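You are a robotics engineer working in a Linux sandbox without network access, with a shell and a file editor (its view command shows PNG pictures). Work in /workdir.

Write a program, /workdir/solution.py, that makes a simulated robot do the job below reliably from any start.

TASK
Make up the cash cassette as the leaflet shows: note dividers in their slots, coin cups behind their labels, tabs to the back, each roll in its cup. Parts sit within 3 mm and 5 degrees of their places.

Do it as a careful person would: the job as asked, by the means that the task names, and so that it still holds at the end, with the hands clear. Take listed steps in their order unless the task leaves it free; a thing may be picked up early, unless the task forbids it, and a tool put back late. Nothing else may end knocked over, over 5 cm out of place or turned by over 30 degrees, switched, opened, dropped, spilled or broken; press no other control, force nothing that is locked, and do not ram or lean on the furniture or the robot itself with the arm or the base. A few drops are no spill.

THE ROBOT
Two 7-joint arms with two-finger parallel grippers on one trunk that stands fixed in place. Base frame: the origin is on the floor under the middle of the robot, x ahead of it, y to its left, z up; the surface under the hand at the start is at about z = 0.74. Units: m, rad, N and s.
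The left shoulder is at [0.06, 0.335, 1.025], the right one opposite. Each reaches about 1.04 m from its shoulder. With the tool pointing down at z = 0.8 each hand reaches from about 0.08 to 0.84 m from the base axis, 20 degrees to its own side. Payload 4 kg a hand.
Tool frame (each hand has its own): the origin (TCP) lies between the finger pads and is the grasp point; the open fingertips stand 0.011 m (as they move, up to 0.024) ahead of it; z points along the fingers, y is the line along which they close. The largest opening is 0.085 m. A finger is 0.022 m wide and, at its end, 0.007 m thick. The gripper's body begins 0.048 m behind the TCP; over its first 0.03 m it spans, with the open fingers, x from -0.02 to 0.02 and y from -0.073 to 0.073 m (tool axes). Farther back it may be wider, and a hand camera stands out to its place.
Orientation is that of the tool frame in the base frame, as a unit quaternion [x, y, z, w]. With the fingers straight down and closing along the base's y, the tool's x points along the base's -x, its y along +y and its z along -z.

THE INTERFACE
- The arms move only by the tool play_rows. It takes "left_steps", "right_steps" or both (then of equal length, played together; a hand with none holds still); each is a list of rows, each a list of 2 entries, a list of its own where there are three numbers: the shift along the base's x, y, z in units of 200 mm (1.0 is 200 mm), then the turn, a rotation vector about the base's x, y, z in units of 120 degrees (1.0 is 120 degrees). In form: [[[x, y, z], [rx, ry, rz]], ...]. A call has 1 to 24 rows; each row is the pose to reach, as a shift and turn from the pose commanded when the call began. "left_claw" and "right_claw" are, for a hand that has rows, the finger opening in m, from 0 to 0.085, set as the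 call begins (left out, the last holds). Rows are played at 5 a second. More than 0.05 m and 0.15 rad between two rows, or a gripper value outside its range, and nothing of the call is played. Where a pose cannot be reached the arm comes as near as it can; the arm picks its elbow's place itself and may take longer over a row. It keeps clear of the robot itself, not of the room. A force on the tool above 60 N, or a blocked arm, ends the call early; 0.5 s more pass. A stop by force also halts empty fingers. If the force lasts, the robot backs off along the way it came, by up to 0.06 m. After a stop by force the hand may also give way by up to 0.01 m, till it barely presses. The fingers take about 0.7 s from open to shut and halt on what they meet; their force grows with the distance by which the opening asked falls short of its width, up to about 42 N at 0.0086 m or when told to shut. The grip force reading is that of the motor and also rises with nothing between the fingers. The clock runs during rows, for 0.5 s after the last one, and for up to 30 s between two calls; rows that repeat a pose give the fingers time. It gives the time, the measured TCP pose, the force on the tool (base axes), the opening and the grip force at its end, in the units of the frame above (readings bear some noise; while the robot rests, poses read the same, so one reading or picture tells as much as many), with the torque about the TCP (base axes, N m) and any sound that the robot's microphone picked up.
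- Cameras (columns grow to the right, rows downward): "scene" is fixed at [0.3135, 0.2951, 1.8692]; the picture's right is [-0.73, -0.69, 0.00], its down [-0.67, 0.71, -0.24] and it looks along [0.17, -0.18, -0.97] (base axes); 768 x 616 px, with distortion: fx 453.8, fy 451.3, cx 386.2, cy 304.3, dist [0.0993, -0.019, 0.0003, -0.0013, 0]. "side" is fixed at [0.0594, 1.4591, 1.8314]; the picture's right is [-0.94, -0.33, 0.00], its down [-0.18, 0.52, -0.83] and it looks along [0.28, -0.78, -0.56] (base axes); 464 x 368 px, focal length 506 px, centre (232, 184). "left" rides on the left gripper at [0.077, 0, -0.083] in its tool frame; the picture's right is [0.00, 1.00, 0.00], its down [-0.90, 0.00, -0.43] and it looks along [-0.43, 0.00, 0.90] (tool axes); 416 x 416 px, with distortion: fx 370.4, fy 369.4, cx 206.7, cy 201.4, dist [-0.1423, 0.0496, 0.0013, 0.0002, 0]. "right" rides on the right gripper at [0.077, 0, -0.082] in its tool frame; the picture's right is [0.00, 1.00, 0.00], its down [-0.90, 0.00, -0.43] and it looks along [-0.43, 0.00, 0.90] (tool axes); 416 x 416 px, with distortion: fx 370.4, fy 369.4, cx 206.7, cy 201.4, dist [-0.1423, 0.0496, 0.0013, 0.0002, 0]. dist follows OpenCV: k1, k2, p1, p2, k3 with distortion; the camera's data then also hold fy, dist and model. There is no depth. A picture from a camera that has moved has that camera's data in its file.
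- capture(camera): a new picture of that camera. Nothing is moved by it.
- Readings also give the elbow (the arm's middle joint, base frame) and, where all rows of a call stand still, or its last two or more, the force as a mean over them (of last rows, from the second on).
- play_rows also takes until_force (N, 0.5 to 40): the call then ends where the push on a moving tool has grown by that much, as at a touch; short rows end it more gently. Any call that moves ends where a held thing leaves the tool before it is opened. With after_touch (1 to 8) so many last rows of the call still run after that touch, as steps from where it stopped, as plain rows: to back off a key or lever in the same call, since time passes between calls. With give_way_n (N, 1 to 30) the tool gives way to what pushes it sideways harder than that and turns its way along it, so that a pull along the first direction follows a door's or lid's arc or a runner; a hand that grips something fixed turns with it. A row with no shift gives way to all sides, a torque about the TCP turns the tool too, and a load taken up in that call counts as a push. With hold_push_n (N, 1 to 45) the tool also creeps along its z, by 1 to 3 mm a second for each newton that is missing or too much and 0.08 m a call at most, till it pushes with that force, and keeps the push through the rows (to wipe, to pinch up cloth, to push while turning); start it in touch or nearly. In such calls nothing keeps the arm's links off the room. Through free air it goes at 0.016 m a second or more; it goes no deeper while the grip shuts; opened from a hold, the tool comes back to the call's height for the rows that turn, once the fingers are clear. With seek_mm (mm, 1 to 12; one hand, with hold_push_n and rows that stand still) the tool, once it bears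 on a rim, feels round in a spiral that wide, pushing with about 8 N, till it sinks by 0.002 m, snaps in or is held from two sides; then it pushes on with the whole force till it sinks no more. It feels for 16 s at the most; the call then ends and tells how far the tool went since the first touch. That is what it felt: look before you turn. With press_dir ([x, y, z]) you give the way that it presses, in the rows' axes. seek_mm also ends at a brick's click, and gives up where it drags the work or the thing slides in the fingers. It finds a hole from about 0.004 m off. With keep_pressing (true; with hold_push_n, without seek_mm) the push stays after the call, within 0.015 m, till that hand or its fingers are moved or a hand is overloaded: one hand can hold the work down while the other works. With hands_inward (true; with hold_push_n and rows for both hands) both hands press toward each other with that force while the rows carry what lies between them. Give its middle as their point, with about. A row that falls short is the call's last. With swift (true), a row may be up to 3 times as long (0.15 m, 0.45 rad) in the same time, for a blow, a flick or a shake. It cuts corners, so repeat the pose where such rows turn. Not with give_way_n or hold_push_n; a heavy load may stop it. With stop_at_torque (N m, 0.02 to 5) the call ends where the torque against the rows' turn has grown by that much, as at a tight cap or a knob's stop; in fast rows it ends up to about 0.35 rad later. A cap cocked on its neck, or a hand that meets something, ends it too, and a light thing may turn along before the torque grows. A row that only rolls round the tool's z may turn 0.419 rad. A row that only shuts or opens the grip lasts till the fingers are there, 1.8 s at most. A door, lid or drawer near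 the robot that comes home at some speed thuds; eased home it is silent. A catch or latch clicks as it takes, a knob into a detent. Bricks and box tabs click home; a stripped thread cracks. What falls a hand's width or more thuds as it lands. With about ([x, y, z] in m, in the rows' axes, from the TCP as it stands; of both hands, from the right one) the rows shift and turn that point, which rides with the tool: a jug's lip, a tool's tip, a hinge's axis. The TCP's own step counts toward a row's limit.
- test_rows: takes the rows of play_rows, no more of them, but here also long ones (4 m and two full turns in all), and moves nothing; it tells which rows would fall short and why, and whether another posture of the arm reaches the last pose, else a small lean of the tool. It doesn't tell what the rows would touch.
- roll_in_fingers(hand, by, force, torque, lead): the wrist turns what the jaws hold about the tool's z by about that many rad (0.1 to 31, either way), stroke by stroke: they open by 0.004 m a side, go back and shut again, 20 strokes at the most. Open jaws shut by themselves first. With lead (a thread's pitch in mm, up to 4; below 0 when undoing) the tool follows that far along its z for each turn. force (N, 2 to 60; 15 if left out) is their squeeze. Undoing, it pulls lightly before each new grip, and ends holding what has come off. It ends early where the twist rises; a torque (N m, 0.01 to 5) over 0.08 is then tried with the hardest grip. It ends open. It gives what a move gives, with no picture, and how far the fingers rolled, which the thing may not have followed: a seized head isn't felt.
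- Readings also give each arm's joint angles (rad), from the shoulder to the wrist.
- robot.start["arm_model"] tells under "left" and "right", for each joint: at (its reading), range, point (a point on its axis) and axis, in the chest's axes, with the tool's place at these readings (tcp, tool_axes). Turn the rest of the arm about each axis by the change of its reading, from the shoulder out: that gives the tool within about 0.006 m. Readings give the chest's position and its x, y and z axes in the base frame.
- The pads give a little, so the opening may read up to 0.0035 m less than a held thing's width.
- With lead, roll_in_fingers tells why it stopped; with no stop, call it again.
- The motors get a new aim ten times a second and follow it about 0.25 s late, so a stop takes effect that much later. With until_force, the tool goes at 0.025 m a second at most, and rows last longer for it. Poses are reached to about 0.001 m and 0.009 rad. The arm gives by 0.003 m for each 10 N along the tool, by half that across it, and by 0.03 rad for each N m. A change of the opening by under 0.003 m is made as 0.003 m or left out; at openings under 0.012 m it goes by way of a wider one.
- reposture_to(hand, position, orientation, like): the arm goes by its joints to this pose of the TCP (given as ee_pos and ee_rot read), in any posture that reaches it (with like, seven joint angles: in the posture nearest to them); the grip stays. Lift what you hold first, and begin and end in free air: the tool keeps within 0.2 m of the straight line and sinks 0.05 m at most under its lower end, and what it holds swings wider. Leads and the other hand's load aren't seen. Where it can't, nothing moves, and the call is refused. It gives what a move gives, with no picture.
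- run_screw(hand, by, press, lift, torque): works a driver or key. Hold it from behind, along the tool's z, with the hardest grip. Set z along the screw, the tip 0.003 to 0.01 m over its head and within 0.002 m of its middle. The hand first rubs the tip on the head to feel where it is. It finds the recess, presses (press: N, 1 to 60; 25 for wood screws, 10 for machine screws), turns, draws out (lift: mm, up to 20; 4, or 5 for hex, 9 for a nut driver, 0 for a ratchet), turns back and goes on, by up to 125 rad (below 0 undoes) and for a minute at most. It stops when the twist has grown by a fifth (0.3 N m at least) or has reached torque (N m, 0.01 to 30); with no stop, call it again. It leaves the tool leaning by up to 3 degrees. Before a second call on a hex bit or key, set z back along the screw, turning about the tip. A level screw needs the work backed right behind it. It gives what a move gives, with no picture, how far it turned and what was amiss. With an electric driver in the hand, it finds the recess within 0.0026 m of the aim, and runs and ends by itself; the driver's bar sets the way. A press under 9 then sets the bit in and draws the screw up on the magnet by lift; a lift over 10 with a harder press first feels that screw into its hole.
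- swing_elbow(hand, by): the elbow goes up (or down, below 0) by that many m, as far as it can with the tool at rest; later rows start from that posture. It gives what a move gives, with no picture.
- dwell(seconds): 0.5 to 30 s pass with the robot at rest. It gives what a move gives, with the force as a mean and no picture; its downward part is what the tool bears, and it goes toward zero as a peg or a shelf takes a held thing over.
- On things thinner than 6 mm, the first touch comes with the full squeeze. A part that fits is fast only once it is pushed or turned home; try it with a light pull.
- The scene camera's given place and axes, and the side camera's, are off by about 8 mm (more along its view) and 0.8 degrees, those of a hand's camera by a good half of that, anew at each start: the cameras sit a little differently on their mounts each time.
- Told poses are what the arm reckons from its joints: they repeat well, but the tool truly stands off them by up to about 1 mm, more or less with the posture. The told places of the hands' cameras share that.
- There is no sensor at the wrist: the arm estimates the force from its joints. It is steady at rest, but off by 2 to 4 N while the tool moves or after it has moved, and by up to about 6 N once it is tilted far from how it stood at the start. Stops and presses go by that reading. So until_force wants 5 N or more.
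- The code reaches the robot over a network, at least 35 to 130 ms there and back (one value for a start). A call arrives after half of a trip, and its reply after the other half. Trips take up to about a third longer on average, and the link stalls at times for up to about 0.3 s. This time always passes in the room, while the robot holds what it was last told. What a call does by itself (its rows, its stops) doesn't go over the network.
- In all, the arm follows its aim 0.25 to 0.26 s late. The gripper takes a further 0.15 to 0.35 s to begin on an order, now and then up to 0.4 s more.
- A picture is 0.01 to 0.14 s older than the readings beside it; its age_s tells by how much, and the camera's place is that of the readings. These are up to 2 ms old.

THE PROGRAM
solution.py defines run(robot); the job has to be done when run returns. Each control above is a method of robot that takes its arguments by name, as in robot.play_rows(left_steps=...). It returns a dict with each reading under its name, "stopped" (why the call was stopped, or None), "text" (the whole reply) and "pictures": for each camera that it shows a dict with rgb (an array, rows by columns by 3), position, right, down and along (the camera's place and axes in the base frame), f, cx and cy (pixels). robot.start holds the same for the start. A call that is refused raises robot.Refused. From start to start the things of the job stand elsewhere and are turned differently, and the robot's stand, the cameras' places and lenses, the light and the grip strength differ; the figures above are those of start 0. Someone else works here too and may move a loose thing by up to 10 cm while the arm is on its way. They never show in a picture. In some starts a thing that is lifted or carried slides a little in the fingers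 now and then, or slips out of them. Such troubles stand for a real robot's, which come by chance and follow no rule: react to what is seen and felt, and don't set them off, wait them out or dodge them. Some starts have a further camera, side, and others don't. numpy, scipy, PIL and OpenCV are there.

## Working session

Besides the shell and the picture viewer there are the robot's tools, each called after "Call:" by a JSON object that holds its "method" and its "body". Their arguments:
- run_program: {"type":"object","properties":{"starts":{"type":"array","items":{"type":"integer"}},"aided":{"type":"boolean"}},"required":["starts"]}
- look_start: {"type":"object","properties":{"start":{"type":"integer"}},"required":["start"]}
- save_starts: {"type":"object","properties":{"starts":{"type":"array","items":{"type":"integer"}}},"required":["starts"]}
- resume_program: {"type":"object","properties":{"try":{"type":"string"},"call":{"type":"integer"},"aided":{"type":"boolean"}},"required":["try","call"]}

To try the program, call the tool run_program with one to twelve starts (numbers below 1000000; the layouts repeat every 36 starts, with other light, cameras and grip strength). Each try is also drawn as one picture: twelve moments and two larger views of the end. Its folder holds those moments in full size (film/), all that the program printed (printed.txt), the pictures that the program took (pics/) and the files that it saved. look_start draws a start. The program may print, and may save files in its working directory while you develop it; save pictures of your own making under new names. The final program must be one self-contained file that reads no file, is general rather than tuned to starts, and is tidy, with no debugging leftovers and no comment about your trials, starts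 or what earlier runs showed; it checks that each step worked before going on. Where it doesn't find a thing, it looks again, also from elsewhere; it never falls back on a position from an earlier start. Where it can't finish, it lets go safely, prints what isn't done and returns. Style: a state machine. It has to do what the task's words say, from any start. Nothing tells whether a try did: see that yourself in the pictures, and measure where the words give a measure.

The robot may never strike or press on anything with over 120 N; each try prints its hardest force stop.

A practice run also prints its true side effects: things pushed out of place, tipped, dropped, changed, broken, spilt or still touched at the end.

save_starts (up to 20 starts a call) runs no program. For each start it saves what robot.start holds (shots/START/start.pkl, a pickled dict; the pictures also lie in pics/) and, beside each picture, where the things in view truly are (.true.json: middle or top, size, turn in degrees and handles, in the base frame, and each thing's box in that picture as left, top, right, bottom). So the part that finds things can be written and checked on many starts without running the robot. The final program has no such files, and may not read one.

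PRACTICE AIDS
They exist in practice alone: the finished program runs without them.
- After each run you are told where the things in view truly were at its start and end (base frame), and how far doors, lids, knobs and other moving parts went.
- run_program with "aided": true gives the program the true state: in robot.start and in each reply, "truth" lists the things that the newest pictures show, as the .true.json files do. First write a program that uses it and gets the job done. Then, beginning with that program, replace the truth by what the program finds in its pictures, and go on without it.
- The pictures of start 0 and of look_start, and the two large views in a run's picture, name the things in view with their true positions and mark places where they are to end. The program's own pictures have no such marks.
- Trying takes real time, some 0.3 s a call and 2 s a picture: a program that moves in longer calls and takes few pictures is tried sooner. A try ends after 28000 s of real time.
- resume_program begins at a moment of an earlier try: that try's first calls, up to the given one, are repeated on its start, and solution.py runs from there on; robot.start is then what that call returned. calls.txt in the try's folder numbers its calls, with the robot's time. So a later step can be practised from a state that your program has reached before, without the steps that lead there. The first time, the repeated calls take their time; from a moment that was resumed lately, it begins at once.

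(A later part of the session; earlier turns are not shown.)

Call:
{"method": "run_program", "body": {"starts": [108,110,111,112,113,114,115,116,118,119,120,121], "aided": false}}

```text
start 108: the program ran to its end; ended at 1037 s after 517 calls; force stops 0; side effects: none; picture: runs/021_start108/film.png
truly, at the start (base frame, m): note divider middle [0.723, -0.31, 0.769], turned -127.0 degrees; note divider middle [0.748, -0.33, 0.769], turned -127.0 degrees; note divider middle [0.774, -0.349, 0.769], turned -127.0 degrees; one cent cup middle [0.645, 0.302, 0.767], turned -88.0 degrees; two cent cup middle [0.464, 0.457, 0.767], turned -68.0 degrees; five cent cup middle [0.499, 0.364, 0.767], turned -90.0 degrees; ten cent cup middle [0.46, 0.239, 0.767], turned -95.0 degrees; twenty cent cup middle [0.721, 0.374, 0.767], turned -87.0 degrees; fifty cent cup middle [0.633, 0.485, 0.767], turned -95.0 degrees; one euro cup middle [0.485, 0.302, 0.767], turned -89.0 degrees; two euro cup middle [0.65, 0.231, 0.767], turned -97.0 degrees; one cent roll middle [0.461, -0.36, 0.758], turned -97.0 degrees; two cent roll middle [0.566, -0.422, 0.76], turned -97.0 degrees; five cent roll middle [0.585, -0.274, 0.761], turned -97.0 degrees; ten cent roll middle [0.467, -0.309, 0.76], turned -97.0 degrees; twenty cent roll middle [0.572, -0.373, 0.761], turned -97.0 degrees
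truly, at the end (base frame, m): note divider middle [0.646, -0.088, 0.771], turned -180.0 degrees; note divider middle [0.646, 0.0, 0.771], turned -180.0 degrees; note divider middle [0.646, 0.088, 0.771], turned -180.0 degrees; one cent cup middle [0.508, 0.155, 0.774], turned -90.0 degrees; two cent cup middle [0.509, 0.11, 0.774], turned -90.0 degrees; five cent cup middle [0.508, 0.066, 0.774], turned -90.0 degrees; ten cent cup middle [0.508, 0.022, 0.774], turned -90.0 degrees; twenty cent cup middle [0.508, -0.022, 0.774], turned -90.0 degrees; fifty cent cup middle [0.508, -0.066, 0.774], turned -90.0 degrees; one euro cup middle [0.509, -0.11, 0.774], turned -90.0 degrees; two euro cup middle [0.508, -0.153, 0.774], turned -90.0 degrees; one cent roll middle [0.508, 0.155, 0.759], turned -88.0 degrees; two cent roll middle [0.509, 0.108, 0.761], turned -90.0 degrees; five cent roll middle [0.508, 0.066, 0.762], turned -90.0 degrees; ten cent roll middle [0.508, 0.021, 0.761], turned -90.0 degrees; twenty cent roll middle [0.507, -0.022, 0.762], turned -89.0 degrees
The cassette is made up.
t1037 1euroroll:m

start 110: the program ran to its end; ended at 1134 s after 530 calls; force stops 0; side effects: none; picture: runs/021_start110/film.png
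truly, at the start (base frame, m): note divider middle [0.651, -0.406, 0.769], turned -98.0 degrees; note divider middle [0.683, -0.41, 0.769], turned -98.0 degrees; note divider middle [0.715, -0.414, 0.769], turned -98.0 degrees; one cent cup middle [0.602, 0.246, 0.767], turned -92.0 degrees; two cent cup middle [0.437, 0.403, 0.767], turned -76.0 degrees; five cent cup middle [0.409, 0.325, 0.767], turned 92.0 degrees; ten cent cup middle [0.452, 0.175, 0.767], turned -91.0 degrees; twenty cent cup middle [0.58, 0.321, 0.767], turned -79.0 degrees; fifty cent cup middle [0.642, 0.429, 0.767], turned -89.0 degrees; one euro cup middle [0.422, 0.235, 0.767], turned -85.0 degrees; two euro cup middle [0.591, 0.174, 0.767], turned -89.0 degrees; one cent roll middle [0.426, -0.394, 0.758], turned -87.0 degrees; two cent roll middle [0.541, -0.435, 0.76], turned -87.0 degrees; five cent roll middle [0.532, -0.286, 0.761], turned -87.0 degrees; ten cent roll middle [0.423, -0.342, 0.76], turned -87.0 degrees; twenty cent roll middle [0.538, -0.386, 0.761], turned -87.0 degrees
truly, at the end (base frame, m): note divider middle [0.597, -0.137, 0.771], turned -180.0 degrees; note divider middle [0.596, -0.05, 0.771], turned -180.0 degrees; note divider middle [0.596, 0.039, 0.771], turned -180.0 degrees; one cent cup middle [0.458, 0.104, 0.774], turned -90.0 degrees; two cent cup middle [0.459, 0.06, 0.774], turned -90.0 degrees; five cent cup middle [0.458, 0.016, 0.774], turned -90.0 degrees; ten cent cup middle [0.458, -0.027, 0.774], turned -90.0 degrees; twenty cent cup middle [0.458, -0.072, 0.774], turned -90.0 degrees; fifty cent cup middle [0.458, -0.116, 0.774], turned -90.0 degrees; one euro cup middle [0.458, -0.16, 0.774], turned -90.0 degrees; two euro cup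 middle [0.459, -0.204, 0.774], turned -90.0 degrees; one cent roll middle [0.459, 0.103, 0.759], turned -90.0 degrees; two cent roll middle [0.458, 0.06, 0.761], turned -90.0 degrees; five cent roll middle [0.458, 0.015, 0.762], turned -91.0 degrees; ten cent roll middle [0.458, -0.028, 0.761], turned -90.0 degrees; twenty cent roll middle [0.458, -0.072, 0.762], turned -91.0 degrees
The cassette is made up.
t1134 2ctcup:g; 50ctcup:d; 10ctroll:c.

start 111: the program ran to its end; ended at 1175 s after 545 calls; force stops 0; side effects: none; picture: runs/021_start111/film.png
truly, at the start (base frame, m): note divider middle [0.745, -0.33, 0.769], turned -104.0 degrees; note divider middle [0.776, -0.338, 0.769], turned -104.0 degrees; note divider middle [0.807, -0.346, 0.769], turned -104.0 degrees; one cent cup middle [0.686, 0.249, 0.767], turned -87.0 degrees; two cent cup middle [0.543, 0.429, 0.767], turned -116.0 degrees; five cent cup middle [0.505, 0.338, 0.767], turned -86.0 degrees; ten cent cup middle [0.544, 0.189, 0.767], turned -89.0 degrees; twenty cent cup middle [0.686, 0.325, 0.767], turned -84.0 degrees; fifty cent cup middle [0.695, 0.398, 0.767], turned -103.0 degrees; one euro cup middle [0.512, 0.256, 0.767], turned -80.0 degrees; two euro cup middle [0.677, 0.182, 0.767], turned -85.0 degrees; one cent roll middle [0.52, -0.419, 0.758], turned -97.0 degrees; two cent roll middle [0.626, -0.48, 0.76], turned -97.0 degrees; five cent roll middle [0.643, -0.331, 0.761], turned -97.0 degrees; ten cent roll middle [0.526, -0.368, 0.76], turned -97.0 degrees; twenty cent roll middle [0.632, -0.431, 0.761], turned -97.0 degrees
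truly, at the end (base frame, m): note divider middle [0.697, -0.138, 0.771], turned 180.0 degrees; note divider middle [0.696, -0.05, 0.771], turned -180.0 degrees; note divider middle [0.696, 0.038, 0.771], turned 180.0 degrees; one cent cup middle [0.558, 0.104, 0.774], turned -90.0 degrees; two cent cup middle [0.558, 0.06, 0.774], turned -90.0 degrees; five cent cup middle [0.558, 0.016, 0.774], turned -90.0 degrees; ten cent cup middle [0.558, -0.028, 0.774], turned -90.0 degrees; twenty cent cup middle [0.558, -0.072, 0.774], turned -90.0 degrees; fifty cent cup middle [0.558, -0.116, 0.774], turned -90.0 degrees; one euro cup middle [0.558, -0.16, 0.774], turned -90.0 degrees; two euro cup middle [0.558, -0.204, 0.774], turned -90.0 degrees; one cent roll middle [0.559, 0.103, 0.759], turned -89.0 degrees; two cent roll middle [0.557, 0.059, 0.761], turned -90.0 degrees; five cent roll middle [0.557, 0.017, 0.762], turned -90.0 degrees; ten cent roll middle [0.557, -0.026, 0.761], turned -90.0 degrees; twenty cent roll middle [0.558, -0.071, 0.762], turned -89.0 degrees
The cassette is made up.
t1175 20ctcup:d; 1eurocup:dd

start 112: the program ran to its end; ended at 1112 s after 530 calls; force stops 0; side effects: none; picture: runs/021_start112/film.png
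truly, at the start (base frame, m): note divider middle [0.725, -0.199, 0.769], turned -76.0 degrees; note divider middle [0.756, -0.191, 0.769], turned -76.0 degrees; note divider middle [0.787, -0.183, 0.769], turned -76.0 degrees; one cent cup middle [0.617, 0.399, 0.767], turned -89.0 degrees; two cent cup middle [0.498, 0.569, 0.767], turned -88.0 degrees; five cent cup middle [0.475, 0.478, 0.767], turned -70.0 degrees; ten cent cup middle [0.461, 0.331, 0.767], turned -86.0 degrees; twenty cent cup middle [0.719, 0.468, 0.767], turned -76.0 degrees; fifty cent cup middle [0.687, 0.548, 0.767], turned -84.0 degrees; one euro cup middle [0.477, 0.395, 0.767], turned -85.0 degrees; two euro cup middle [0.655, 0.326, 0.767], turned -88.0 degrees; one cent roll middle [0.477, -0.238, 0.758], turned -89.0 degrees; two cent roll middle [0.59, -0.284, 0.76], turned -89.0 degrees; five cent roll middle [0.587, -0.135, 0.761], turned -89.0 degrees; ten cent roll middle [0.476, -0.187, 0.76], turned -89.0 degrees; twenty cent roll middle [0.589, -0.235, 0.761], turned -89.0 degrees
truly, at the end (base frame, m): note divider middle [0.646, 0.013, 0.771], turned -180.0 degrees; note divider middle [0.646, 0.101, 0.771], turned 0.0 degrees; note divider middle [0.646, 0.188, 0.771], turned 0.0 degrees; one cent cup middle [0.508, 0.254, 0.774], turned -90.0 degrees; two cent cup middle [0.508, 0.21, 0.774], turned -90.0 degrees; five cent cup middle [0.508, 0.166, 0.774], turned -90.0 degrees; ten cent cup middle [0.508, 0.122, 0.774], turned -90.0 degrees; twenty cent cup middle [0.507, 0.078, 0.774], turned -90.0 degrees; fifty cent cup middle [0.508, 0.035, 0.774], turned -90.0 degrees; one euro cup middle [0.509, -0.01, 0.774], turned -90.0 degrees; two euro cup middle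 [0.508, -0.054, 0.774], turned -90.0 degrees; one cent roll middle [0.508, 0.254, 0.759], turned 90.0 degrees; two cent roll middle [0.509, 0.211, 0.761], turned -89.0 degrees; five cent roll middle [0.508, 0.165, 0.762], turned -88.0 degrees; ten cent roll middle [0.508, 0.122, 0.761], turned -89.0 degrees; twenty cent roll middle [0.507, 0.077, 0.762], turned -89.0 degrees
The cassette is made up.
t1112 leftD:p; 1euroroll:c.m

start 113: the program ran to its end; ended at 1074 s after 522 calls; force stops 0; side effects: none; picture: runs/021_start113/film.png
truly, at the start (base frame, m): note divider middle [0.665, -0.324, 0.769], turned -77.0 degrees; note divider middle [0.696, -0.316, 0.769], turned -77.0 degrees; note divider middle [0.727, -0.309, 0.769], turned -77.0 degrees; one cent cup middle [0.619, 0.308, 0.767], turned -90.0 degrees; two cent cup middle [0.411, 0.488, 0.767], turned -54.0 degrees; five cent cup middle [0.425, 0.379, 0.767], turned -91.0 degrees; ten cent cup middle [0.43, 0.233, 0.767], turned -99.0 degrees; twenty cent cup middle [0.589, 0.374, 0.767], turned -92.0 degrees; fifty cent cup middle [0.687, 0.444, 0.767], turned -89.0 degrees; one euro cup middle [0.431, 0.315, 0.767], turned -87.0 degrees; two euro cup middle [0.638, 0.224, 0.767], turned -88.0 degrees; one cent roll middle [0.419, -0.354, 0.758], turned -85.0 degrees; two cent roll middle [0.535, -0.393, 0.76], turned -85.0 degrees; five cent roll middle [0.522, -0.244, 0.761], turned -85.0 degrees; ten cent roll middle [0.415, -0.303, 0.76], turned -85.0 degrees; twenty cent roll middle [0.531, -0.344, 0.761], turned -85.0 degrees
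truly, at the end (base frame, m): note divider middle [0.596, -0.087, 0.771], turned -180.0 degrees; note divider middle [0.597, 0.0, 0.771], turned -180.0 degrees; note divider middle [0.596, 0.088, 0.771], turned 180.0 degrees; one cent cup middle [0.458, 0.154, 0.774], turned -90.0 degrees; two cent cup middle [0.458, 0.11, 0.774], turned -90.0 degrees; five cent cup middle [0.458, 0.066, 0.774], turned -90.0 degrees; ten cent cup middle [0.458, 0.022, 0.774], turned -90.0 degrees; twenty cent cup middle [0.458, -0.022, 0.774], turned -90.0 degrees; fifty cent cup middle [0.458, -0.066, 0.774], turned -90.0 degrees; one euro cup middle [0.458, -0.11, 0.774], turned -90.0 degrees; two euro cup middle [0.458, -0.153, 0.774], turned -90.0 degrees; one cent roll middle [0.458, 0.154, 0.759], turned -89.0 degrees; two cent roll middle [0.457, 0.111, 0.761], turned -89.0 degrees; five cent roll middle [0.457, 0.067, 0.762], turned -90.0 degrees; ten cent roll middle [0.458, 0.022, 0.761], turned -90.0 degrees; twenty cent roll middle [0.458, -0.022, 0.762], turned -89.0 degrees
The cassette is made up.
t1074 2euroroll:m

start 114: the program ran to its end; ended at 1191 s after 565 calls; force stops 0; side effects: none; picture: runs/021_start114/film.png
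truly, at the start (base frame, m): note divider middle [0.689, -0.262, 0.769], turned -75.0 degrees; note divider middle [0.72, -0.253, 0.769], turned -75.0 degrees; note divider middle [0.751, -0.245, 0.769], turned -75.0 degrees; one cent cup middle [0.657, 0.345, 0.767], turned -91.0 degrees; two cent cup middle [0.458, 0.526, 0.767], turned -90.0 degrees; five cent cup middle [0.491, 0.441, 0.767], turned -90.0 degrees; ten cent cup middle [0.469, 0.271, 0.767], turned -93.0 degrees; twenty cent cup middle [0.675, 0.41, 0.767], turned -85.0 degrees; fifty cent cup middle [0.713, 0.471, 0.767], turned -88.0 degrees; one euro cup middle [0.472, 0.343, 0.767], turned -88.0 degrees; two euro cup middle [0.615, 0.282, 0.767], turned -94.0 degrees; one cent roll middle [0.465, -0.287, 0.758], turned -91.0 degrees; two cent roll middle [0.577, -0.337, 0.76], turned -91.0 degrees; five cent roll middle [0.578, -0.187, 0.761], turned -91.0 degrees; ten cent roll middle [0.466, -0.236, 0.76], turned -91.0 degrees; twenty cent roll middle [0.577, -0.287, 0.761], turned -91.0 degrees
truly, at the end (base frame, m): note divider middle [0.646, -0.038, 0.771], turned -180.0 degrees; note divider middle [0.646, 0.051, 0.771], turned -180.0 degrees; note divider middle [0.646, 0.139, 0.771], turned 0.0 degrees; one cent cup middle [0.508, 0.204, 0.774], turned -90.0 degrees; two cent cup middle [0.508, 0.161, 0.774], turned -90.0 degrees; five cent cup middle [0.508, 0.116, 0.774], turned -90.0 degrees; ten cent cup middle [0.508, 0.072, 0.774], turned -90.0 degrees; twenty cent cup middle [0.509, 0.028, 0.774], turned -90.0 degrees; fifty cent cup middle [0.508, -0.016, 0.774], turned -90.0 degrees; one euro cup middle [0.509, -0.06, 0.774], turned -90.0 degrees; two euro cup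 middle [0.508, -0.104, 0.774], turned -90.0 degrees; one cent roll middle [0.508, 0.204, 0.759], turned -88.0 degrees; two cent roll middle [0.508, 0.16, 0.761], turned -90.0 degrees; five cent roll middle [0.508, 0.116, 0.762], turned -91.0 degrees; ten cent roll middle [0.508, 0.071, 0.761], turned -90.0 degrees; twenty cent roll middle [0.508, 0.027, 0.762], turned -89.0 degrees
The cassette is made up.
t1191 50ctcup:g; 2eurocup:g; 1euroroll:c.mc.mc.mc.

start 115: the program ran to its end; ended at 1041 s after 515 calls; force stops 0; side effects: none; picture: runs/021_start115/film.png
truly, at the start (base frame, m): note divider middle [0.76, -0.316, 0.769], turned -114.0 degrees; note divider middle [0.789, -0.329, 0.769], turned -114.0 degrees; note divider middle [0.818, -0.342, 0.769], turned -114.0 degrees; one cent cup middle [0.63, 0.302, 0.767], turned -87.0 degrees; two cent cup middle [0.466, 0.463, 0.767], turned -93.0 degrees; five cent cup middle [0.458, 0.377, 0.767], turned -72.0 degrees; ten cent cup middle [0.486, 0.226, 0.767], turned -98.0 degrees; twenty cent cup middle [0.672, 0.372, 0.767], turned -77.0 degrees; fifty cent cup middle [0.657, 0.477, 0.767], turned -108.0 degrees; one euro cup middle [0.489, 0.299, 0.767], turned -96.0 degrees; two euro cup middle [0.685, 0.235, 0.767], turned -91.0 degrees; one cent roll middle [0.463, -0.349, 0.758], turned -88.0 degrees; two cent roll middle [0.576, -0.394, 0.76], turned -88.0 degrees; five cent roll middle [0.572, -0.245, 0.761], turned -88.0 degrees; ten cent roll middle [0.462, -0.297, 0.76], turned -88.0 degrees; twenty cent roll middle [0.575, -0.345, 0.761], turned -88.0 degrees
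truly, at the end (base frame, m): note divider middle [0.647, -0.088, 0.771], turned 180.0 degrees; note divider middle [0.647, 0.0, 0.771], turned -180.0 degrees; note divider middle [0.646, 0.088, 0.771], turned 180.0 degrees; one cent cup middle [0.509, 0.154, 0.774], turned -90.0 degrees; two cent cup middle [0.508, 0.11, 0.774], turned -90.0 degrees; five cent cup middle [0.508, 0.066, 0.774], turned -90.0 degrees; ten cent cup middle [0.507, 0.022, 0.774], turned -90.0 degrees; twenty cent cup middle [0.508, -0.022, 0.774], turned -90.0 degrees; fifty cent cup middle [0.508, -0.066, 0.774], turned -90.0 degrees; one euro cup middle [0.508, -0.11, 0.774], turned -90.0 degrees; two euro cup middle [0.508, -0.154, 0.774], turned -90.0 degrees; one cent roll middle [0.509, 0.154, 0.759], turned -90.0 degrees; two cent roll middle [0.508, 0.11, 0.761], turned -90.0 degrees; five cent roll middle [0.507, 0.066, 0.762], turned -88.0 degrees; ten cent roll middle [0.507, 0.021, 0.761], turned -89.0 degrees; twenty cent roll middle [0.508, -0.022, 0.762], turned -89.0 degrees
The cassette is made up.
t1041 10ctroll:c.

start 116: the program ran to its end; ended at 1167 s after 547 calls; force stops 0; side effects: none; picture: runs/021_start116/film.png
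truly, at the start (base frame, m): note divider middle [0.663, -0.287, 0.769], turned -103.0 degrees; note divider middle [0.694, -0.294, 0.769], turned -103.0 degrees; note divider middle [0.725, -0.301, 0.769], turned -103.0 degrees; one cent cup middle [0.574, 0.357, 0.767], turned -82.0 degrees; two cent cup middle [0.435, 0.523, 0.767], turned -83.0 degrees; five cent cup middle [0.423, 0.432, 0.767], turned -94.0 degrees; ten cent cup middle [0.419, 0.284, 0.767], turned -91.0 degrees; twenty cent cup middle [0.575, 0.426, 0.767], turned -87.0 degrees; fifty cent cup middle [0.641, 0.514, 0.767], turned -76.0 degrees; one euro cup middle [0.41, 0.362, 0.767], turned -98.0 degrees; two euro cup middle [0.601, 0.283, 0.767], turned -90.0 degrees; one cent roll middle [0.417, -0.293, 0.758], turned -94.0 degrees; two cent roll middle [0.525, -0.35, 0.76], turned -94.0 degrees; five cent roll middle [0.536, -0.201, 0.761], turned -94.0 degrees; ten cent roll middle [0.421, -0.242, 0.76], turned -94.0 degrees; twenty cent roll middle [0.529, -0.301, 0.761], turned -94.0 degrees
truly, at the end (base frame, m): note divider middle [0.597, -0.037, 0.771], turned -180.0 degrees; note divider middle [0.596, 0.05, 0.771], turned -180.0 degrees; note divider middle [0.596, 0.138, 0.771], turned 180.0 degrees; one cent cup middle [0.457, 0.204, 0.774], turned -90.0 degrees; two cent cup middle [0.459, 0.16, 0.774], turned -90.0 degrees; five cent cup middle [0.458, 0.117, 0.774], turned -90.0 degrees; ten cent cup middle [0.458, 0.072, 0.774], turned -90.0 degrees; twenty cent cup middle [0.458, 0.028, 0.774], turned -90.0 degrees; fifty cent cup middle [0.458, -0.016, 0.774], turned -90.0 degrees; one euro cup middle [0.459, -0.06, 0.774], turned -90.0 degrees; two euro cup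 middle [0.458, -0.103, 0.774], turned -90.0 degrees; one cent roll middle [0.457, 0.205, 0.759], turned -90.0 degrees; two cent roll middle [0.458, 0.162, 0.761], turned -90.0 degrees; five cent roll middle [0.457, 0.116, 0.762], turned -89.0 degrees; ten cent roll middle [0.458, 0.072, 0.761], turned -91.0 degrees; twenty cent roll middle [0.458, 0.029, 0.762], turned -90.0 degrees
The cassette is made up.
t1167 50ctcup:d; 1euroroll:c.m

start 118: the program ran to its end; ended at 1197 s after 570 calls; force stops 0; side effects: none; picture: runs/021_start118/film.png
truly, at the start (base frame, m): note divider middle [0.71, -0.271, 0.769], turned -97.0 degrees; note divider middle [0.742, -0.274, 0.769], turned -97.0 degrees; note divider middle [0.774, -0.278, 0.769], turned -97.0 degrees; one cent cup middle [0.631, 0.349, 0.767], turned -96.0 degrees; two cent cup middle [0.463, 0.537, 0.767], turned -74.0 degrees; five cent cup middle [0.501, 0.453, 0.767], turned -98.0 degrees; ten cent cup middle [0.488, 0.28, 0.767], turned -99.0 degrees; twenty cent cup middle [0.681, 0.428, 0.767], turned 90.0 degrees; fifty cent cup middle [0.659, 0.509, 0.767], turned -99.0 degrees; one euro cup middle [0.48, 0.382, 0.767], turned -96.0 degrees; two euro cup middle [0.682, 0.28, 0.767], turned -86.0 degrees; one cent roll middle [0.48, -0.294, 0.758], turned -91.0 degrees; two cent roll middle [0.591, -0.343, 0.76], turned -91.0 degrees; five cent roll middle [0.593, -0.194, 0.761], turned -91.0 degrees; ten cent roll middle [0.481, -0.242, 0.76], turned -91.0 degrees; twenty cent roll middle [0.592, -0.294, 0.761], turned -91.0 degrees
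truly, at the end (base frame, m): note divider middle [0.646, -0.037, 0.771], turned -180.0 degrees; note divider middle [0.646, 0.05, 0.771], turned -180.0 degrees; note divider middle [0.646, 0.138, 0.771], turned -180.0 degrees; one cent cup middle [0.508, 0.204, 0.774], turned -90.0 degrees; two cent cup middle [0.508, 0.16, 0.774], turned -90.0 degrees; five cent cup middle [0.508, 0.116, 0.774], turned -90.0 degrees; ten cent cup middle [0.508, 0.072, 0.774], turned -90.0 degrees; twenty cent cup middle [0.508, 0.028, 0.774], turned -90.0 degrees; fifty cent cup middle [0.508, -0.015, 0.774], turned -90.0 degrees; one euro cup middle [0.509, -0.06, 0.774], turned -90.0 degrees; two euro cup middle [0.508, -0.104, 0.774], turned -90.0 degrees; one cent roll middle [0.508, 0.205, 0.759], turned -90.0 degrees; two cent roll middle [0.507, 0.16, 0.761], turned -90.0 degrees; five cent roll middle [0.508, 0.116, 0.762], turned -89.0 degrees; ten cent roll middle [0.508, 0.072, 0.761], turned -90.0 degrees; twenty cent roll middle [0.507, 0.029, 0.762], turned -89.0 degrees
The cassette is made up.
t1197 20ctcup:d; 50ctroll:c.m; 1euroroll:m; 2euroroll:c.

start 119: the program ran to its end; ended at 1078 s after 533 calls; force stops 0; side effects: none; picture: runs/021_start119/film.png
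truly, at the start (base frame, m): note divider middle [0.729, -0.389, 0.769], turned -88.0 degrees; note divider middle [0.761, -0.388, 0.769], turned -88.0 degrees; note divider middle [0.793, -0.387, 0.769], turned -88.0 degrees; one cent cup middle [0.707, 0.257, 0.767], turned -90.0 degrees; two cent cup middle [0.544, 0.443, 0.767], turned -95.0 degrees; five cent cup middle [0.546, 0.33, 0.767], turned -82.0 degrees; ten cent cup middle [0.515, 0.19, 0.767], turned -93.0 degrees; twenty cent cup middle [0.713, 0.323, 0.767], turned -86.0 degrees; fifty cent cup middle [0.741, 0.412, 0.767], turned -121.0 degrees; one euro cup middle [0.557, 0.264, 0.767], turned -91.0 degrees; two euro cup middle [0.742, 0.188, 0.767], turned -102.0 degrees; one cent roll middle [0.51, -0.4, 0.758], turned -89.0 degrees; two cent roll middle [0.623, -0.446, 0.76], turned -89.0 degrees; five cent roll middle [0.62, -0.296, 0.761], turned -89.0 degrees; ten cent roll middle [0.509, -0.348, 0.76], turned -89.0 degrees; twenty cent roll middle [0.622, -0.396, 0.761], turned -89.0 degrees
truly, at the end (base frame, m): note divider middle [0.696, -0.138, 0.771], turned -180.0 degrees; note divider middle [0.696, -0.05, 0.771], turned 0.0 degrees; note divider middle [0.697, 0.038, 0.771], turned 0.0 degrees; one cent cup middle [0.558, 0.104, 0.774], turned -90.0 degrees; two cent cup middle [0.558, 0.06, 0.774], turned -90.0 degrees; five cent cup middle [0.558, 0.016, 0.774], turned -90.0 degrees; ten cent cup middle [0.558, -0.028, 0.774], turned -90.0 degrees; twenty cent cup middle [0.558, -0.072, 0.774], turned -90.0 degrees; fifty cent cup middle [0.558, -0.116, 0.774], turned -90.0 degrees; one euro cup middle [0.558, -0.16, 0.774], turned -90.0 degrees; two euro cup middle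 [0.558, -0.204, 0.774], turned -90.0 degrees; one cent roll middle [0.558, 0.102, 0.759], turned -89.0 degrees; two cent roll middle [0.558, 0.061, 0.761], turned -90.0 degrees; five cent roll middle [0.558, 0.016, 0.762], turned -90.0 degrees; ten cent roll middle [0.558, -0.027, 0.761], turned -90.0 degrees; twenty cent roll middle [0.557, -0.072, 0.762], turned -90.0 degrees
The cassette is made up.
t1078

start 120: the program ran to its end; ended at 1084 s after 536 calls; force stops 0; side effects: none; picture: runs/021_start120/film.png
truly, at the start (base frame, m): note divider middle [0.765, -0.223, 0.769], turned -97.0 degrees; note divider middle [0.796, -0.227, 0.769], turned -97.0 degrees; note divider middle [0.828, -0.231, 0.769], turned -97.0 degrees; one cent cup middle [0.652, 0.4, 0.767], turned -99.0 degrees; two cent cup middle [0.486, 0.588, 0.767], turned -120.0 degrees; five cent cup middle [0.512, 0.472, 0.767], turned -99.0 degrees; ten cent cup middle [0.493, 0.337, 0.767], turned -81.0 degrees; twenty cent cup middle [0.71, 0.475, 0.767], turned -83.0 degrees; fifty cent cup middle [0.646, 0.575, 0.767], turned -109.0 degrees; one euro cup middle [0.485, 0.402, 0.767], turned -89.0 degrees; two euro cup middle [0.665, 0.333, 0.767], turned -94.0 degrees; one cent roll middle [0.462, -0.292, 0.758], turned -86.0 degrees; two cent roll middle [0.578, -0.332, 0.76], turned -86.0 degrees; five cent roll middle [0.566, -0.183, 0.761], turned -86.0 degrees; ten cent roll middle [0.458, -0.241, 0.76], turned -86.0 degrees; twenty cent roll middle [0.574, -0.282, 0.761], turned -86.0 degrees
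truly, at the end (base frame, m): note divider middle [0.647, 0.012, 0.771], turned -180.0 degrees; note divider middle [0.646, 0.1, 0.771], turned -180.0 degrees; note divider middle [0.647, 0.188, 0.771], turned -180.0 degrees; one cent cup middle [0.508, 0.254, 0.774], turned -90.0 degrees; two cent cup middle [0.508, 0.21, 0.774], turned -90.0 degrees; five cent cup middle [0.508, 0.166, 0.774], turned -90.0 degrees; ten cent cup middle [0.508, 0.122, 0.774], turned -90.0 degrees; twenty cent cup middle [0.507, 0.078, 0.774], turned -90.0 degrees; fifty cent cup middle [0.508, 0.034, 0.774], turned -90.0 degrees; one euro cup middle [0.507, -0.01, 0.774], turned -90.0 degrees; two euro cup middle [0.508, -0.054, 0.774], turned -90.0 degrees; one cent roll middle [0.508, 0.255, 0.759], turned 90.0 degrees; two cent roll middle [0.508, 0.211, 0.761], turned -90.0 degrees; five cent roll middle [0.508, 0.167, 0.762], turned -89.0 degrees; ten cent roll middle [0.507, 0.121, 0.761], turned -90.0 degrees; twenty cent roll middle [0.508, 0.078, 0.762], turned -90.0 degrees
The cassette is made up.
t1084 middleD:b; leftD:p; 1euroroll:m

start 121: the program ran to its end; ended at 1018 s after 515 calls; force stops 0; side effects: none; picture: runs/021_start121/film.png
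truly, at the start (base frame, m): note divider middle [0.785, -0.287, 0.769], turned -113.0 degrees; note divider middle [0.814, -0.3, 0.769], turned -113.0 degrees; note divider middle [0.844, -0.313, 0.769], turned -113.0 degrees; one cent cup middle [0.683, 0.307, 0.767], turned -87.0 degrees; two cent cup middle [0.519, 0.435, 0.767], turned -90.0 degrees; five cent cup middle [0.542, 0.362, 0.767], turned -89.0 degrees; ten cent cup middle [0.547, 0.236, 0.767], turned -85.0 degrees; twenty cent cup middle [0.68, 0.372, 0.767], turned -87.0 degrees; fifty cent cup middle [0.668, 0.452, 0.767], turned -106.0 degrees; one euro cup middle [0.527, 0.301, 0.767], turned -91.0 degrees; two euro cup middle [0.739, 0.231, 0.767], turned -88.0 degrees; one cent roll middle [0.526, -0.333, 0.758], turned -88.0 degrees; two cent roll middle [0.639, -0.378, 0.76], turned -88.0 degrees; five cent roll middle [0.635, -0.228, 0.761], turned -88.0 degrees; ten cent roll middle [0.524, -0.281, 0.76], turned -88.0 degrees; twenty cent roll middle [0.638, -0.328, 0.761], turned -88.0 degrees
truly, at the end (base frame, m): note divider middle [0.696, -0.088, 0.771], turned -180.0 degrees; note divider middle [0.696, 0.0, 0.771], turned 180.0 degrees; note divider middle [0.696, 0.088, 0.771], turned -180.0 degrees; one cent cup middle [0.558, 0.154, 0.774], turned -90.0 degrees; two cent cup middle [0.559, 0.11, 0.774], turned -90.0 degrees; five cent cup middle [0.558, 0.066, 0.774], turned -90.0 degrees; ten cent cup middle [0.558, 0.022, 0.774], turned -90.0 degrees; twenty cent cup middle [0.558, -0.022, 0.774], turned -90.0 degrees; fifty cent cup middle [0.558, -0.066, 0.774], turned -90.0 degrees; one euro cup middle [0.558, -0.11, 0.774], turned -90.0 degrees; two euro cup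 middle [0.558, -0.154, 0.774], turned -90.0 degrees; one cent roll middle [0.557, 0.154, 0.759], turned -88.0 degrees; two cent roll middle [0.56, 0.11, 0.761], turned -90.0 degrees; five cent roll middle [0.559, 0.066, 0.762], turned -89.0 degrees; ten cent roll middle [0.559, 0.022, 0.761], turned -90.0 degrees; twenty cent roll middle [0.559, -0.022, 0.762], turned -89.0 degrees
The cassette is made up.
t1018 rightD:b
```

View /workdir/runs/021_start114/film.png

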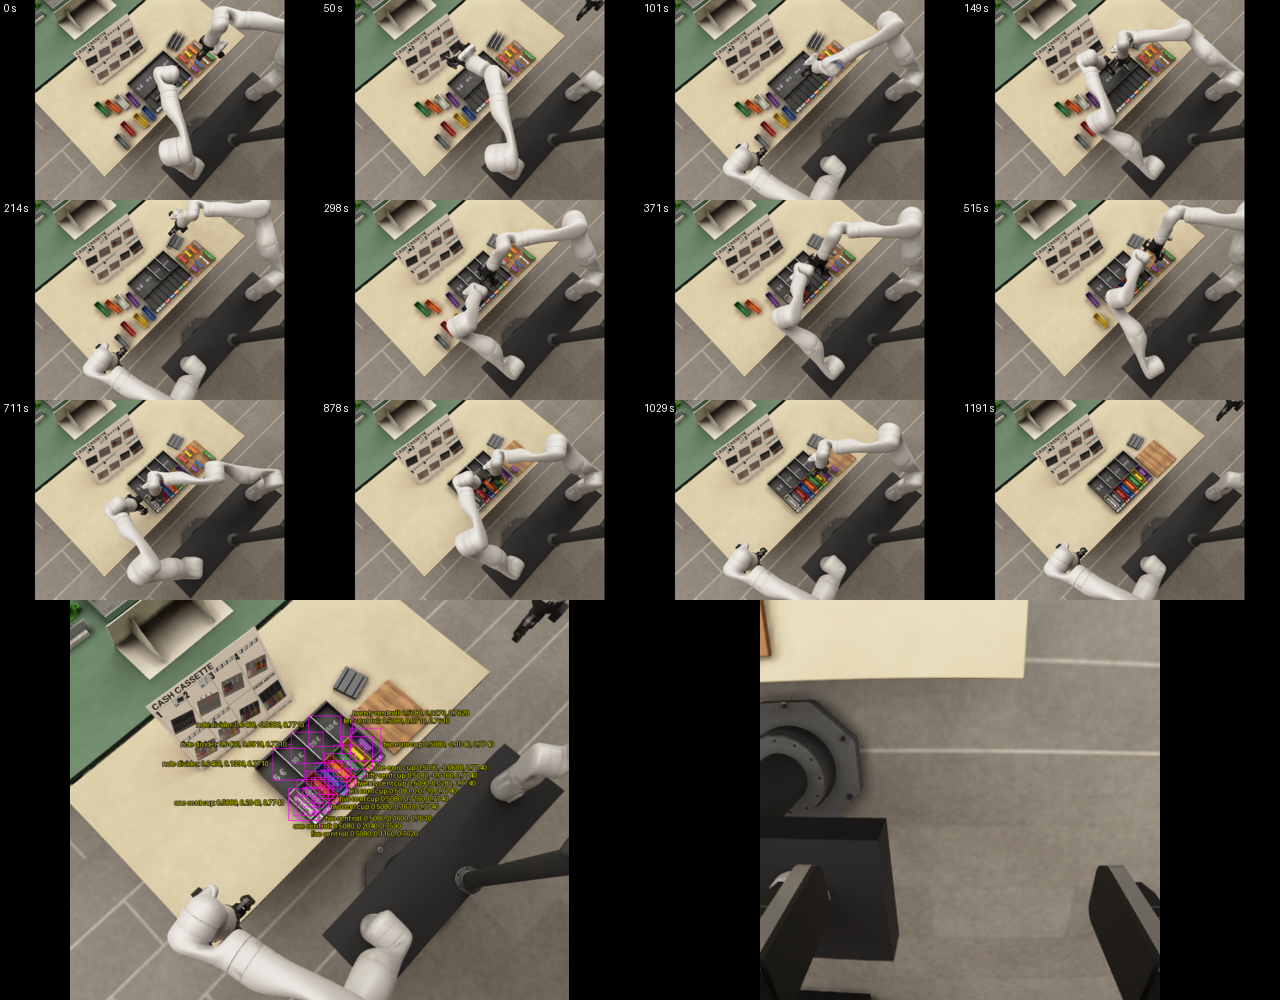

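```bash
cd /workdir/dev; cat lg; X='anchor|fingers' W=150 ./lg 021_start114 '1 EURO ROLL try 1' '2 EURO ROLL'
```

```text
#!/bin/bash
# usage: lg run from to
cat /workdir/runs/$1/log.txt | sed 's/  */ /g; s/\[ /[/g; s/ \]/]/g; s/stopped in row//; s/the force on the tool changed.*/force/; s/the held thing left.*/LEFT THE TOOL/; s/ cpu0\.[0-9]//' | cut -c1-${W:-150} | grep -v -E "find>PLAN|grasp>CARRY|align>LOWER|fingers [1-9]|^ [0-9a-z ]* (cup|roll|divider) err|${X:-anchor}" | awk -v a="$2" -v b="$3" '$0~a{p=1} p&&b!=""&&$0~b{exit} p{print}'
1 EURO ROLL try 1 #422 t883
 fit v160 q0.97 s1.00 tint1.00 d [-0. -0.2 0. 0. 0. 0.2] 
 plan>GRASP #425 r w24 tip[0 0 -10] z[0. 0. -1.] cost5.4
 carry>ALIGN #432 F[0.8 -0.6 -2.3] w23.5 TWISTED [0.6 0.7 0.1 1.6 -0.1 0.8 -0.5]
 fit v163 q0.70 s0.63 tint0.50 d [0.2 -0.1 1.8 -0. -0.9 -0.6] 
 fit v163 q0.68 s0.63 tint0.50 d [0.2 -0.1 1.8 -0. -1. -0.6] 
 fit v165 q0.75 s0.63 tint0.50 d [-0.2 -0.3 1.3 -0. -0.7 0.] 
 fit v165 q0.76 s0.63 tint0.50 d [-0.2 -0.1 1.3 -0. -0.7 -0.6] 
 fit v167 q0.64 s0.66 tint1.00 d [2.4 0.1 4.2 -0. -2.9 0.1] 
 fit v167 q0.68 s0.63 tint1.00 d [0.1 -0.1 1.7 -0. -0.9 -0.5] 
 fit v169 q0.72 s0.66 tint1.00 d [0. 0.2 0.2 -0. 0.2 0.1] 
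 fit v169 q0.71 s0.66 tint1.00 d [0.1 0.3 0.2 0. 0.2 0.1] 
 lower>CHECK #449 F[1.2 1.3 -2.2] w32.8 TWISTED [0.6 0.7 0. 1.5 -0.1 1. -0.5]
 fit v171 q0.44 s1.00 tint1.00 d [-0.9 0.2 0.8 -0. 0.2 -0.] 
 check>HUNT #452 off 0.0 mm 0.1 deg
 survey v172 1 euro roll seated q0.84 
 hunt>CHOOSE #459 cpu14.2 
 #462 STOP  8 (right hand): force
 feel stop: off [0.7 0.4 10.] F [0. -0.6 0.5] w 0.0
 drag>CHECK #466 stroke[6.9 0. -0.] bear
 fit v176 q0.53 s1.00 tint1.00 d [-0.4 1.3 0.3 0. -0. 0.3] 
 check>HUNT #469 off 0.0 mm 0.2 deg
 survey v177 1 euro roll seated q0.79 
 hunt>CHOOSE #476 cpu15.8 
 #479 STOP  7 (right hand): force
 feel stop: off [0.4 0.5 10.1] F [1. 0.5 2.8] w 0.0
 drag>CHECK #483 stroke[4.8 0. -0.] bear
 fit v181 q0.50 s1.00 tint1.00 d [1.6 1.5 0.8 0. -0. 0.2] 
 check>HUNT #486 off 0.0 mm 0.3 deg
 survey v182 1 euro roll seated q0.85 
 hunt>CHOOSE #493 cpu13.2 
 #496 STOP  8 (right hand): force
 feel stop: off [0.3 -0.1 10.5] F [-0.4 -1.6 -0.4] w 0.0
 drag>CHECK #500 stroke[4.1 0. -0.] bear
 fit v186 q0.55 s1.00 tint1.00 d [0.5 1.5 0.8 0. -0. 0.1] 
 check>HUNT #503 off 0.0 mm 0.4 deg
 survey v187 1 euro roll seated q0.75 
 hunt>CHOOSE #510 cpu14.0 
```

```bash
cd /workdir; cat src/50_things.py
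```

```text
# ---------------------------------------------------------------- the things and how to hold them

COINS = ("1 ct", "2 ct", "5 ct", "10 ct", "20 ct", "50 ct", "1 euro", "2 euro")
HUES = ((-10, 9), (200, 232), (15, 36), (105, 150), (42, 68), (262, 305))  # from 5 ct upward
NEUTRAL = (0.0, 0.2)
DARK = Colour(vivid=NEUTRAL, shade=(0.0, 0.6))
CUP_COLOURS = [Colour(vivid=NEUTRAL, shade=(0.72, 2.0)), Colour(vivid=NEUTRAL, shade=(0.28, 0.62)),
               *map(Colour, HUES)]
ROLL_COLOURS = [Colour(vivid=NEUTRAL, shade=(0.9, 2.0)), Colour(vivid=NEUTRAL, shade=(0.5, 1.0)),
                *map(Colour, HUES[:2]), Colour((20, 48), (0.42, 1.0), (0.9, 2.0)), *map(Colour, HUES[3:])]
MAT = Colour((20, 42), (0.3, 0.65))
AHEAD, LEFT = np.eye(3)[:2]
HALF_TURN = turn(z=np.pi)
OVERTURN = turn(x=np.pi)


def both_ways(*values):
    return [0] * (0 in values) + [value * sign for value in values if value for sign in (1, -1)]


PITCHES = both_ways(0, 8, 16, 24, 32, 40)
ALL_PITCHES = both_ways(0, 15, 30, 45, 60, 75, 90)


@dataclass(eq=False)
class Grasp:
    pose: np.ndarray    # of the tool, in the frame of the thing
    width: float
    opening: float
    cost: float
    grope: float = 0.0  # so much deeper the fingers go, unless they touch what it lies on

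    @property
    def spare(self):
        """So much less deep it still holds."""
        return 8 * MM if self.width < 5 * MM else 2 * MM


def pinches(tip, closing, width, opening, cost=0.0, approach=-UP, pitches=PITCHES, grope=0.0):
    """Grasps that close along a line, with the fingers' foremost corner as deep as the tip (all in mm)."""
    for across, pitch in itertools.product((closing, -closing), pitches):
        middle = (np.array(tip) - approach * 11 * abs(np.sin(pitch * DEG))) * MM
        pose = frame(middle, np.c_[np.cross(across, approach), across, approach]) @ turn(y=pitch * DEG)
        yield Grasp(pose @ shift(z=-tip_reach(width * MM)), width * MM, opening * MM,
                    cost + (abs(pitch) + max(-pitch, 0) / 2) / 30, grope * MM)


class Thing:
    """A part that has a seat in the cassette."""
    hand = "right"
    turns = 18      # steps of 10 degrees until it looks the same again
    drop = 0.0      # from how high above its seat it may be let go
    sure = 0.7      # the share of its edges that has to agree with a picture
    coloured = 0.45  # the share of it that has to show its colour
    leeway = np.array([2 * MM, 2 * MM, 0])  # an offset that doesn't count, since its seat encloses it
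    play = np.array([6 * MM, 3 * MM, 0, 0, 0, 3 * DEG])  # so far round its seat it is looked for
    freedom = np.ones(6)
    stance = np.eye(4)
    ridges = ()

    def __init__(self, name, shape, paint, seat):
        self.name, self.shape, self.paint, self.seat = name, shape, paint, seat
        self.pose, self.missing, self.seated = None, True, False
        self.tries = self.postponed = self.centrings = 0
        self.misgrasps = []  # poses of the tool at which a grasp failed
        self.drags = []  # those that have been tried on it
        self.stray = False  # it may lie any way up, and on anything

    @property
    def colour(self):
        """A stray thing may turn a face to the light that is brighter than its top view."""
        return replace(self.paint, shade=(self.paint.shade[0], self.paint.shade[1] * (1.5 if self.stray else 1)))

    def twins(self, pose):
        """The poses that are as good as this one."""
        return [pose, pose @ HALF_TURN]

    def rivals(self, pose):
        """The poses that a picture may pass off as this one."""
        return [pose]

    def variants(self, pose):
        """The same for a stray thing."""
        return self.rivals(pose)

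    def guesses(self, views):
        return laid_on_lines(views, self.shape, self.colour, self.ridges)

    def fit(self, views, poses, span, others, guesses=1, play=0.0):
        """The best fit near any of the poses; the first of them is favoured."""
        fits = [locate(views, self.shape, pose, span * self.freedom, others, None, guesses, play * self.freedom)
                for pose in poses]
        return max(fits, key=lambda fit: fit.quality + 0.015 * (fit is fits[0]))

    def proven(self, views, fit, others):
        """The fit, judged by whatever tells of the thing besides its edges."""
        return fit

    def has_own_print(self, views, pose, others=()):
        return True

    def is_laid_out(self, view, pose):
        """Whether it shows as one of its kind does before it has been touched."""
        return True

    def routes(self, goal):
        """The ways by which it may be carried, the best first, each as its poses on the way."""
        return [[goal]]

    def entry(self, attempt):
        """The way from just above the cassette's walls into the seat, relative to the seat."""
        return [shift(z=(WALL + 4 - FLOOR) * MM)]

    def stroke(self, way):
        """How a fingertip that bears on it moves, to draw it that way."""
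        return way

    def tint(self, views, pose):
        return np.median([self.colour.share(view, carry(pose, self.shape.core)) for view in views])

    def foot(self, pose):
        return carry(pose, corners(self.shape.bounds))[:, 2].min()

    def middle(self, pose):
        return carry(pose, self.shape.bounds.mean(0))

    def crest(self):
        """The highest point of its waist, or the middle of its top where that is level."""
        body = self.shape.body
        return carry(self.pose, body.mean(0) + np.ptp(body, axis=0) * (0, 0.5, 0.5) * np.clip(self.pose[2, :3] / 0.3, -1, 1))

    def off_seat(self):
        """How far its middle is from its place, and by what angle it is turned from it."""
        off = (self.middle(self.pose) - self.middle(self.seat)) @ self.seat[:3, :3]
        return (np.linalg.norm(np.maximum(np.abs(off) - self.leeway, 0)),
                min(apart(self.seat, pose)[1] for pose in self.twins(self.pose)))

    def is_in_view(self, views):
        return np.mean([view.shows(carry(self.pose, self.shape.core)) for view in views]) > 0.9

    def is_home(self):
        return not self.missing and bool(np.all(np.less(self.off_seat(), (2.8 * MM, 4.5 * DEG))))


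class Divider(Thing):
    sure = 0.6
    coloured = 0.25
    leeway = np.array([12 * MM, 0, 0])
    stance = turn(x=np.pi / 2)
    ridges = [shift(z=24 * MM)]

    def __init__(self, name, seat):
        super().__init__(f"{name} note divider", DIVIDER, Colour(vivid=NEUTRAL, shade=(0.55, 2.0)), seat)

    def rivals(self, pose):
        return [rival for rival in (pose, pose @ OVERTURN) if rival[2, 2] > -0.8]

    def variants(self, pose):
        """Only the upper rim may show, and then its lean is uncertain."""
        rim = shift(z=np.copysign(24 * MM, pose[2, 2]))
        return self.rivals(pose) + [pose @ rim @ turn(x=angle * DEG) @ inverse(rim) for angle in both_ways(7, 14, 21, 28)]

    def grasps(self):
        for x in both_ways(0, 15, 30):
            yield from pinches((x, 0, -4), LEFT, 3, 18, abs(x) / 40)

    def rare_grasps(self):
        """By its faces from any edge, and from edge to edge."""
        for x, side, depth in itertools.product(both_ways(0, 22, 44, 60), (1, -1), (28, 15)):
            yield from pinches((x, 0, side * (24 - depth)), LEFT, 3, 16, abs(x) / 30 + (28 - depth) / 20,
                               -side * UP, ALL_PITCHES)
        for x, side, skew, spare in itertools.product(
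                both_ways(0, 20, 40, 56, 67), (1, -1), np.array(both_ways(0, 10, 20)) * DEG, (10, 5)):
            _, approach, closing = turn(x=skew)[:3, :3].T * side
            width = 48 * np.cos(skew) + 3 * abs(np.sin(skew))
            outward = max(abs(x) - 40, 0) / 4  # near an end, a shallow grip would let it twist out
            deeper = 0 if skew else outward
            yield from pinches(x * AHEAD + approach * (24 * abs(np.sin(skew)) - 1.5 + deeper), closing, width,
                               width + spare, 15 / spare + abs(x) / 60 + max(outward - 4, 0) + abs(skew) * 4,
                               approach, both_ways(0, 12, 25), 9 - deeper)

    def entry(self, attempt):
        """The far corner goes in first and slides up to the wall; then the near corner swings in."""
        corner, extra = shift(77.4 * MM, 0, -24 * MM), 0.5 * (attempt % 3)
        steps = [(-2.5, 4, 4), (-2.5, -6, 4), (0.8 + extra, -6, 4), (1 + extra, -6, 0), (0.3 + extra, -8, 0)]
        return [shift(x * MM, 0, (WALL - FLOOR + z) * MM) @ corner @ turn(y=tilt * DEG) @ inverse(corner)
                for x, z, tilt in steps]


class Cup(Thing):
    hand = "left"
    turns = 36
    drop = 12 * MM
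    ridges = [shift(0, y * MM, z * MM) @ turn(z=angle) for y in (-19.5, 19.5) for z in (1, RIM) for angle in (0, np.pi)]

    def __init__(self, coin, seat):
        super().__init__(f"{COINS[coin]} cup", CUP, CUP_COLOURS[coin], seat)

    def twins(self, pose):
        return [pose]

    def rivals(self, pose):
        return [pose, pose @ HALF_TURN]

    def grasps(self):
        for x, y in itertools.product(both_ways(0, 20), both_ways(18.7)):
            yield from pinches((x, y, RIM - 17), LEFT, 2.5, 13, abs(x) / 50)
        yield from pinches((53.7, 0, TAB - 25), AHEAD, 2.5, 13, 1.0)
        yield from pinches((-53.7, 0, RIM - 16), AHEAD, 2.5, 13, 2.0)

    def rare_grasps(self):
        """By the end of a side wall, by the tab from the side, and round the body."""
        for x, y in itertools.product(both_ways(36), both_ways(18.7)):
            yield from pinches((x, y, RIM - 14), LEFT, 2.5, 13, 1.2, pitches=ALL_PITCHES)
        for y in both_ways(0, 6):
            yield from pinches((53.7, y, TAB - 21), AHEAD, 2.5, 13, 1.0, pitches=ALL_PITCHES)
        for x, side in itertools.product(both_ways(0, 20, 38), (1, -1)):
            yield from pinches((x, 0, RIM / 2 - 9 * side), LEFT, 40, 50, 2.5, -side * UP, ALL_PITCHES)
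            yield from pinches((x, -10 * side, RIM / 2), UP, RIM, RIM + 10, 2.5, -side * LEFT, ALL_PITCHES)


class Roll(Thing):
    drop = 34 * MM
    freedom = np.array([1, 1, 1, 0, 1, 1])

    def __init__(self, coin, cup):
        shape = ROLLS[coin]
        super().__init__(f"{COINS[coin]} roll", shape, ROLL_COLOURS[coin],
                         cup.seat @ shift(z=3.8 * MM + shape.radius))
        self.play = np.r_[self.leeway[0], Thing.play[1:]]
        self.ink = {0: -1, 1: 1}.get(coin, 0)
        self.leeway = np.array([52 * MM - shape.length / 2, 17 * MM - shape.radius, 2 * MM])

    def twins(self, pose):
        upright = pose @ turn(x=np.arctan2(-pose[2, 1], pose[2, 2]))
        return [twin @ turn(x=angle * DEG) for twin in super().twins(upright)
                for angle in (both_ways(0, 15, 30, 60, 90) if self.stray else [0])]

    def guesses(self, views):
        return slid_along_sight(views, self.shape, self.colour)

    def proven(self, views, fit, others):
        return replace(fit, quality=(fit.quality + print_agreement(views, self.shape, self.twins(fit.pose)[0], others)) / 2)

    def has_own_print(self, views, pose, others=()):
        """Of the two pale wrappers, one has dark lettering and the other bright."""
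        return not self.ink or self.ink * print_contrast(views, self.shape, self.twins(pose)[0], others) > 0.015

    def is_laid_out(self, view, pose):
        beside = np.array(list(itertools.product((-20, 0, 20), (-22, 22), [-8]))) * MM
        return MAT.share(view, carry(pose, beside)) > 0.3 and self.has_own_print([view], pose)

    def routes(self, goal):
        """Across the cups, so that it can't fall into a wrong one."""
        goal = goal @ shift(x=-5 * MM)
        aside = carry(inverse(goal), self.pose[:3, 3])[1]
        across = [[goal @ shift(y=aside) @ quarter, goal @ quarter, goal]
                  for quarter in (turn(z=np.pi / 2), turn(z=-np.pi / 2))]
        return across * bool(abs(aside) > 0.03) + [[goal]]

    def stroke(self, way):
        """Sideways it rolls, half as far as the finger goes, and it mustn't roll out from under it."""
        across = way - self.pose[:3, 0] * (way @ self.pose[:3, 0])
        return (way + across) * (1, 1, 0) / max(np.linalg.norm(across) / (6 * MM), 1)

    def way_to_middle(self):
        return self.seat[:3, 0] * ((self.seat - self.pose)[:3, 3] @ self.seat[:3, 0])

    def grasps(self):
        radius = self.shape.radius / MM
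        for depth in (min(radius - 2, 10), radius - 4.6):
            yield from pinches((0, 0, -depth), LEFT, 2 * radius, 2 * radius + 9, (10 - depth) / 2)

    def rare_grasps(self):
        """Off its middle, steeply, and from end to end."""
        radius, length = self.shape.radius / MM, self.shape.length / MM
        for x, depth in itertools.product(np.linspace(5 - length / 2, length / 2 - 5, 11), (12, radius - 2, 3)):
            yield from pinches((x, 0, -depth), LEFT, 2 * radius, 2 * radius + 7, 1 + abs(x) / 15 + (12 - depth) / 3,
                               pitches=[pitch for pitch in ALL_PITCHES if abs(pitch) < 8 * depth])
        if length < 80:
            yield from pinches((0, 0, -4), AHEAD, length, min(length + 10, 85), 4.0)
```

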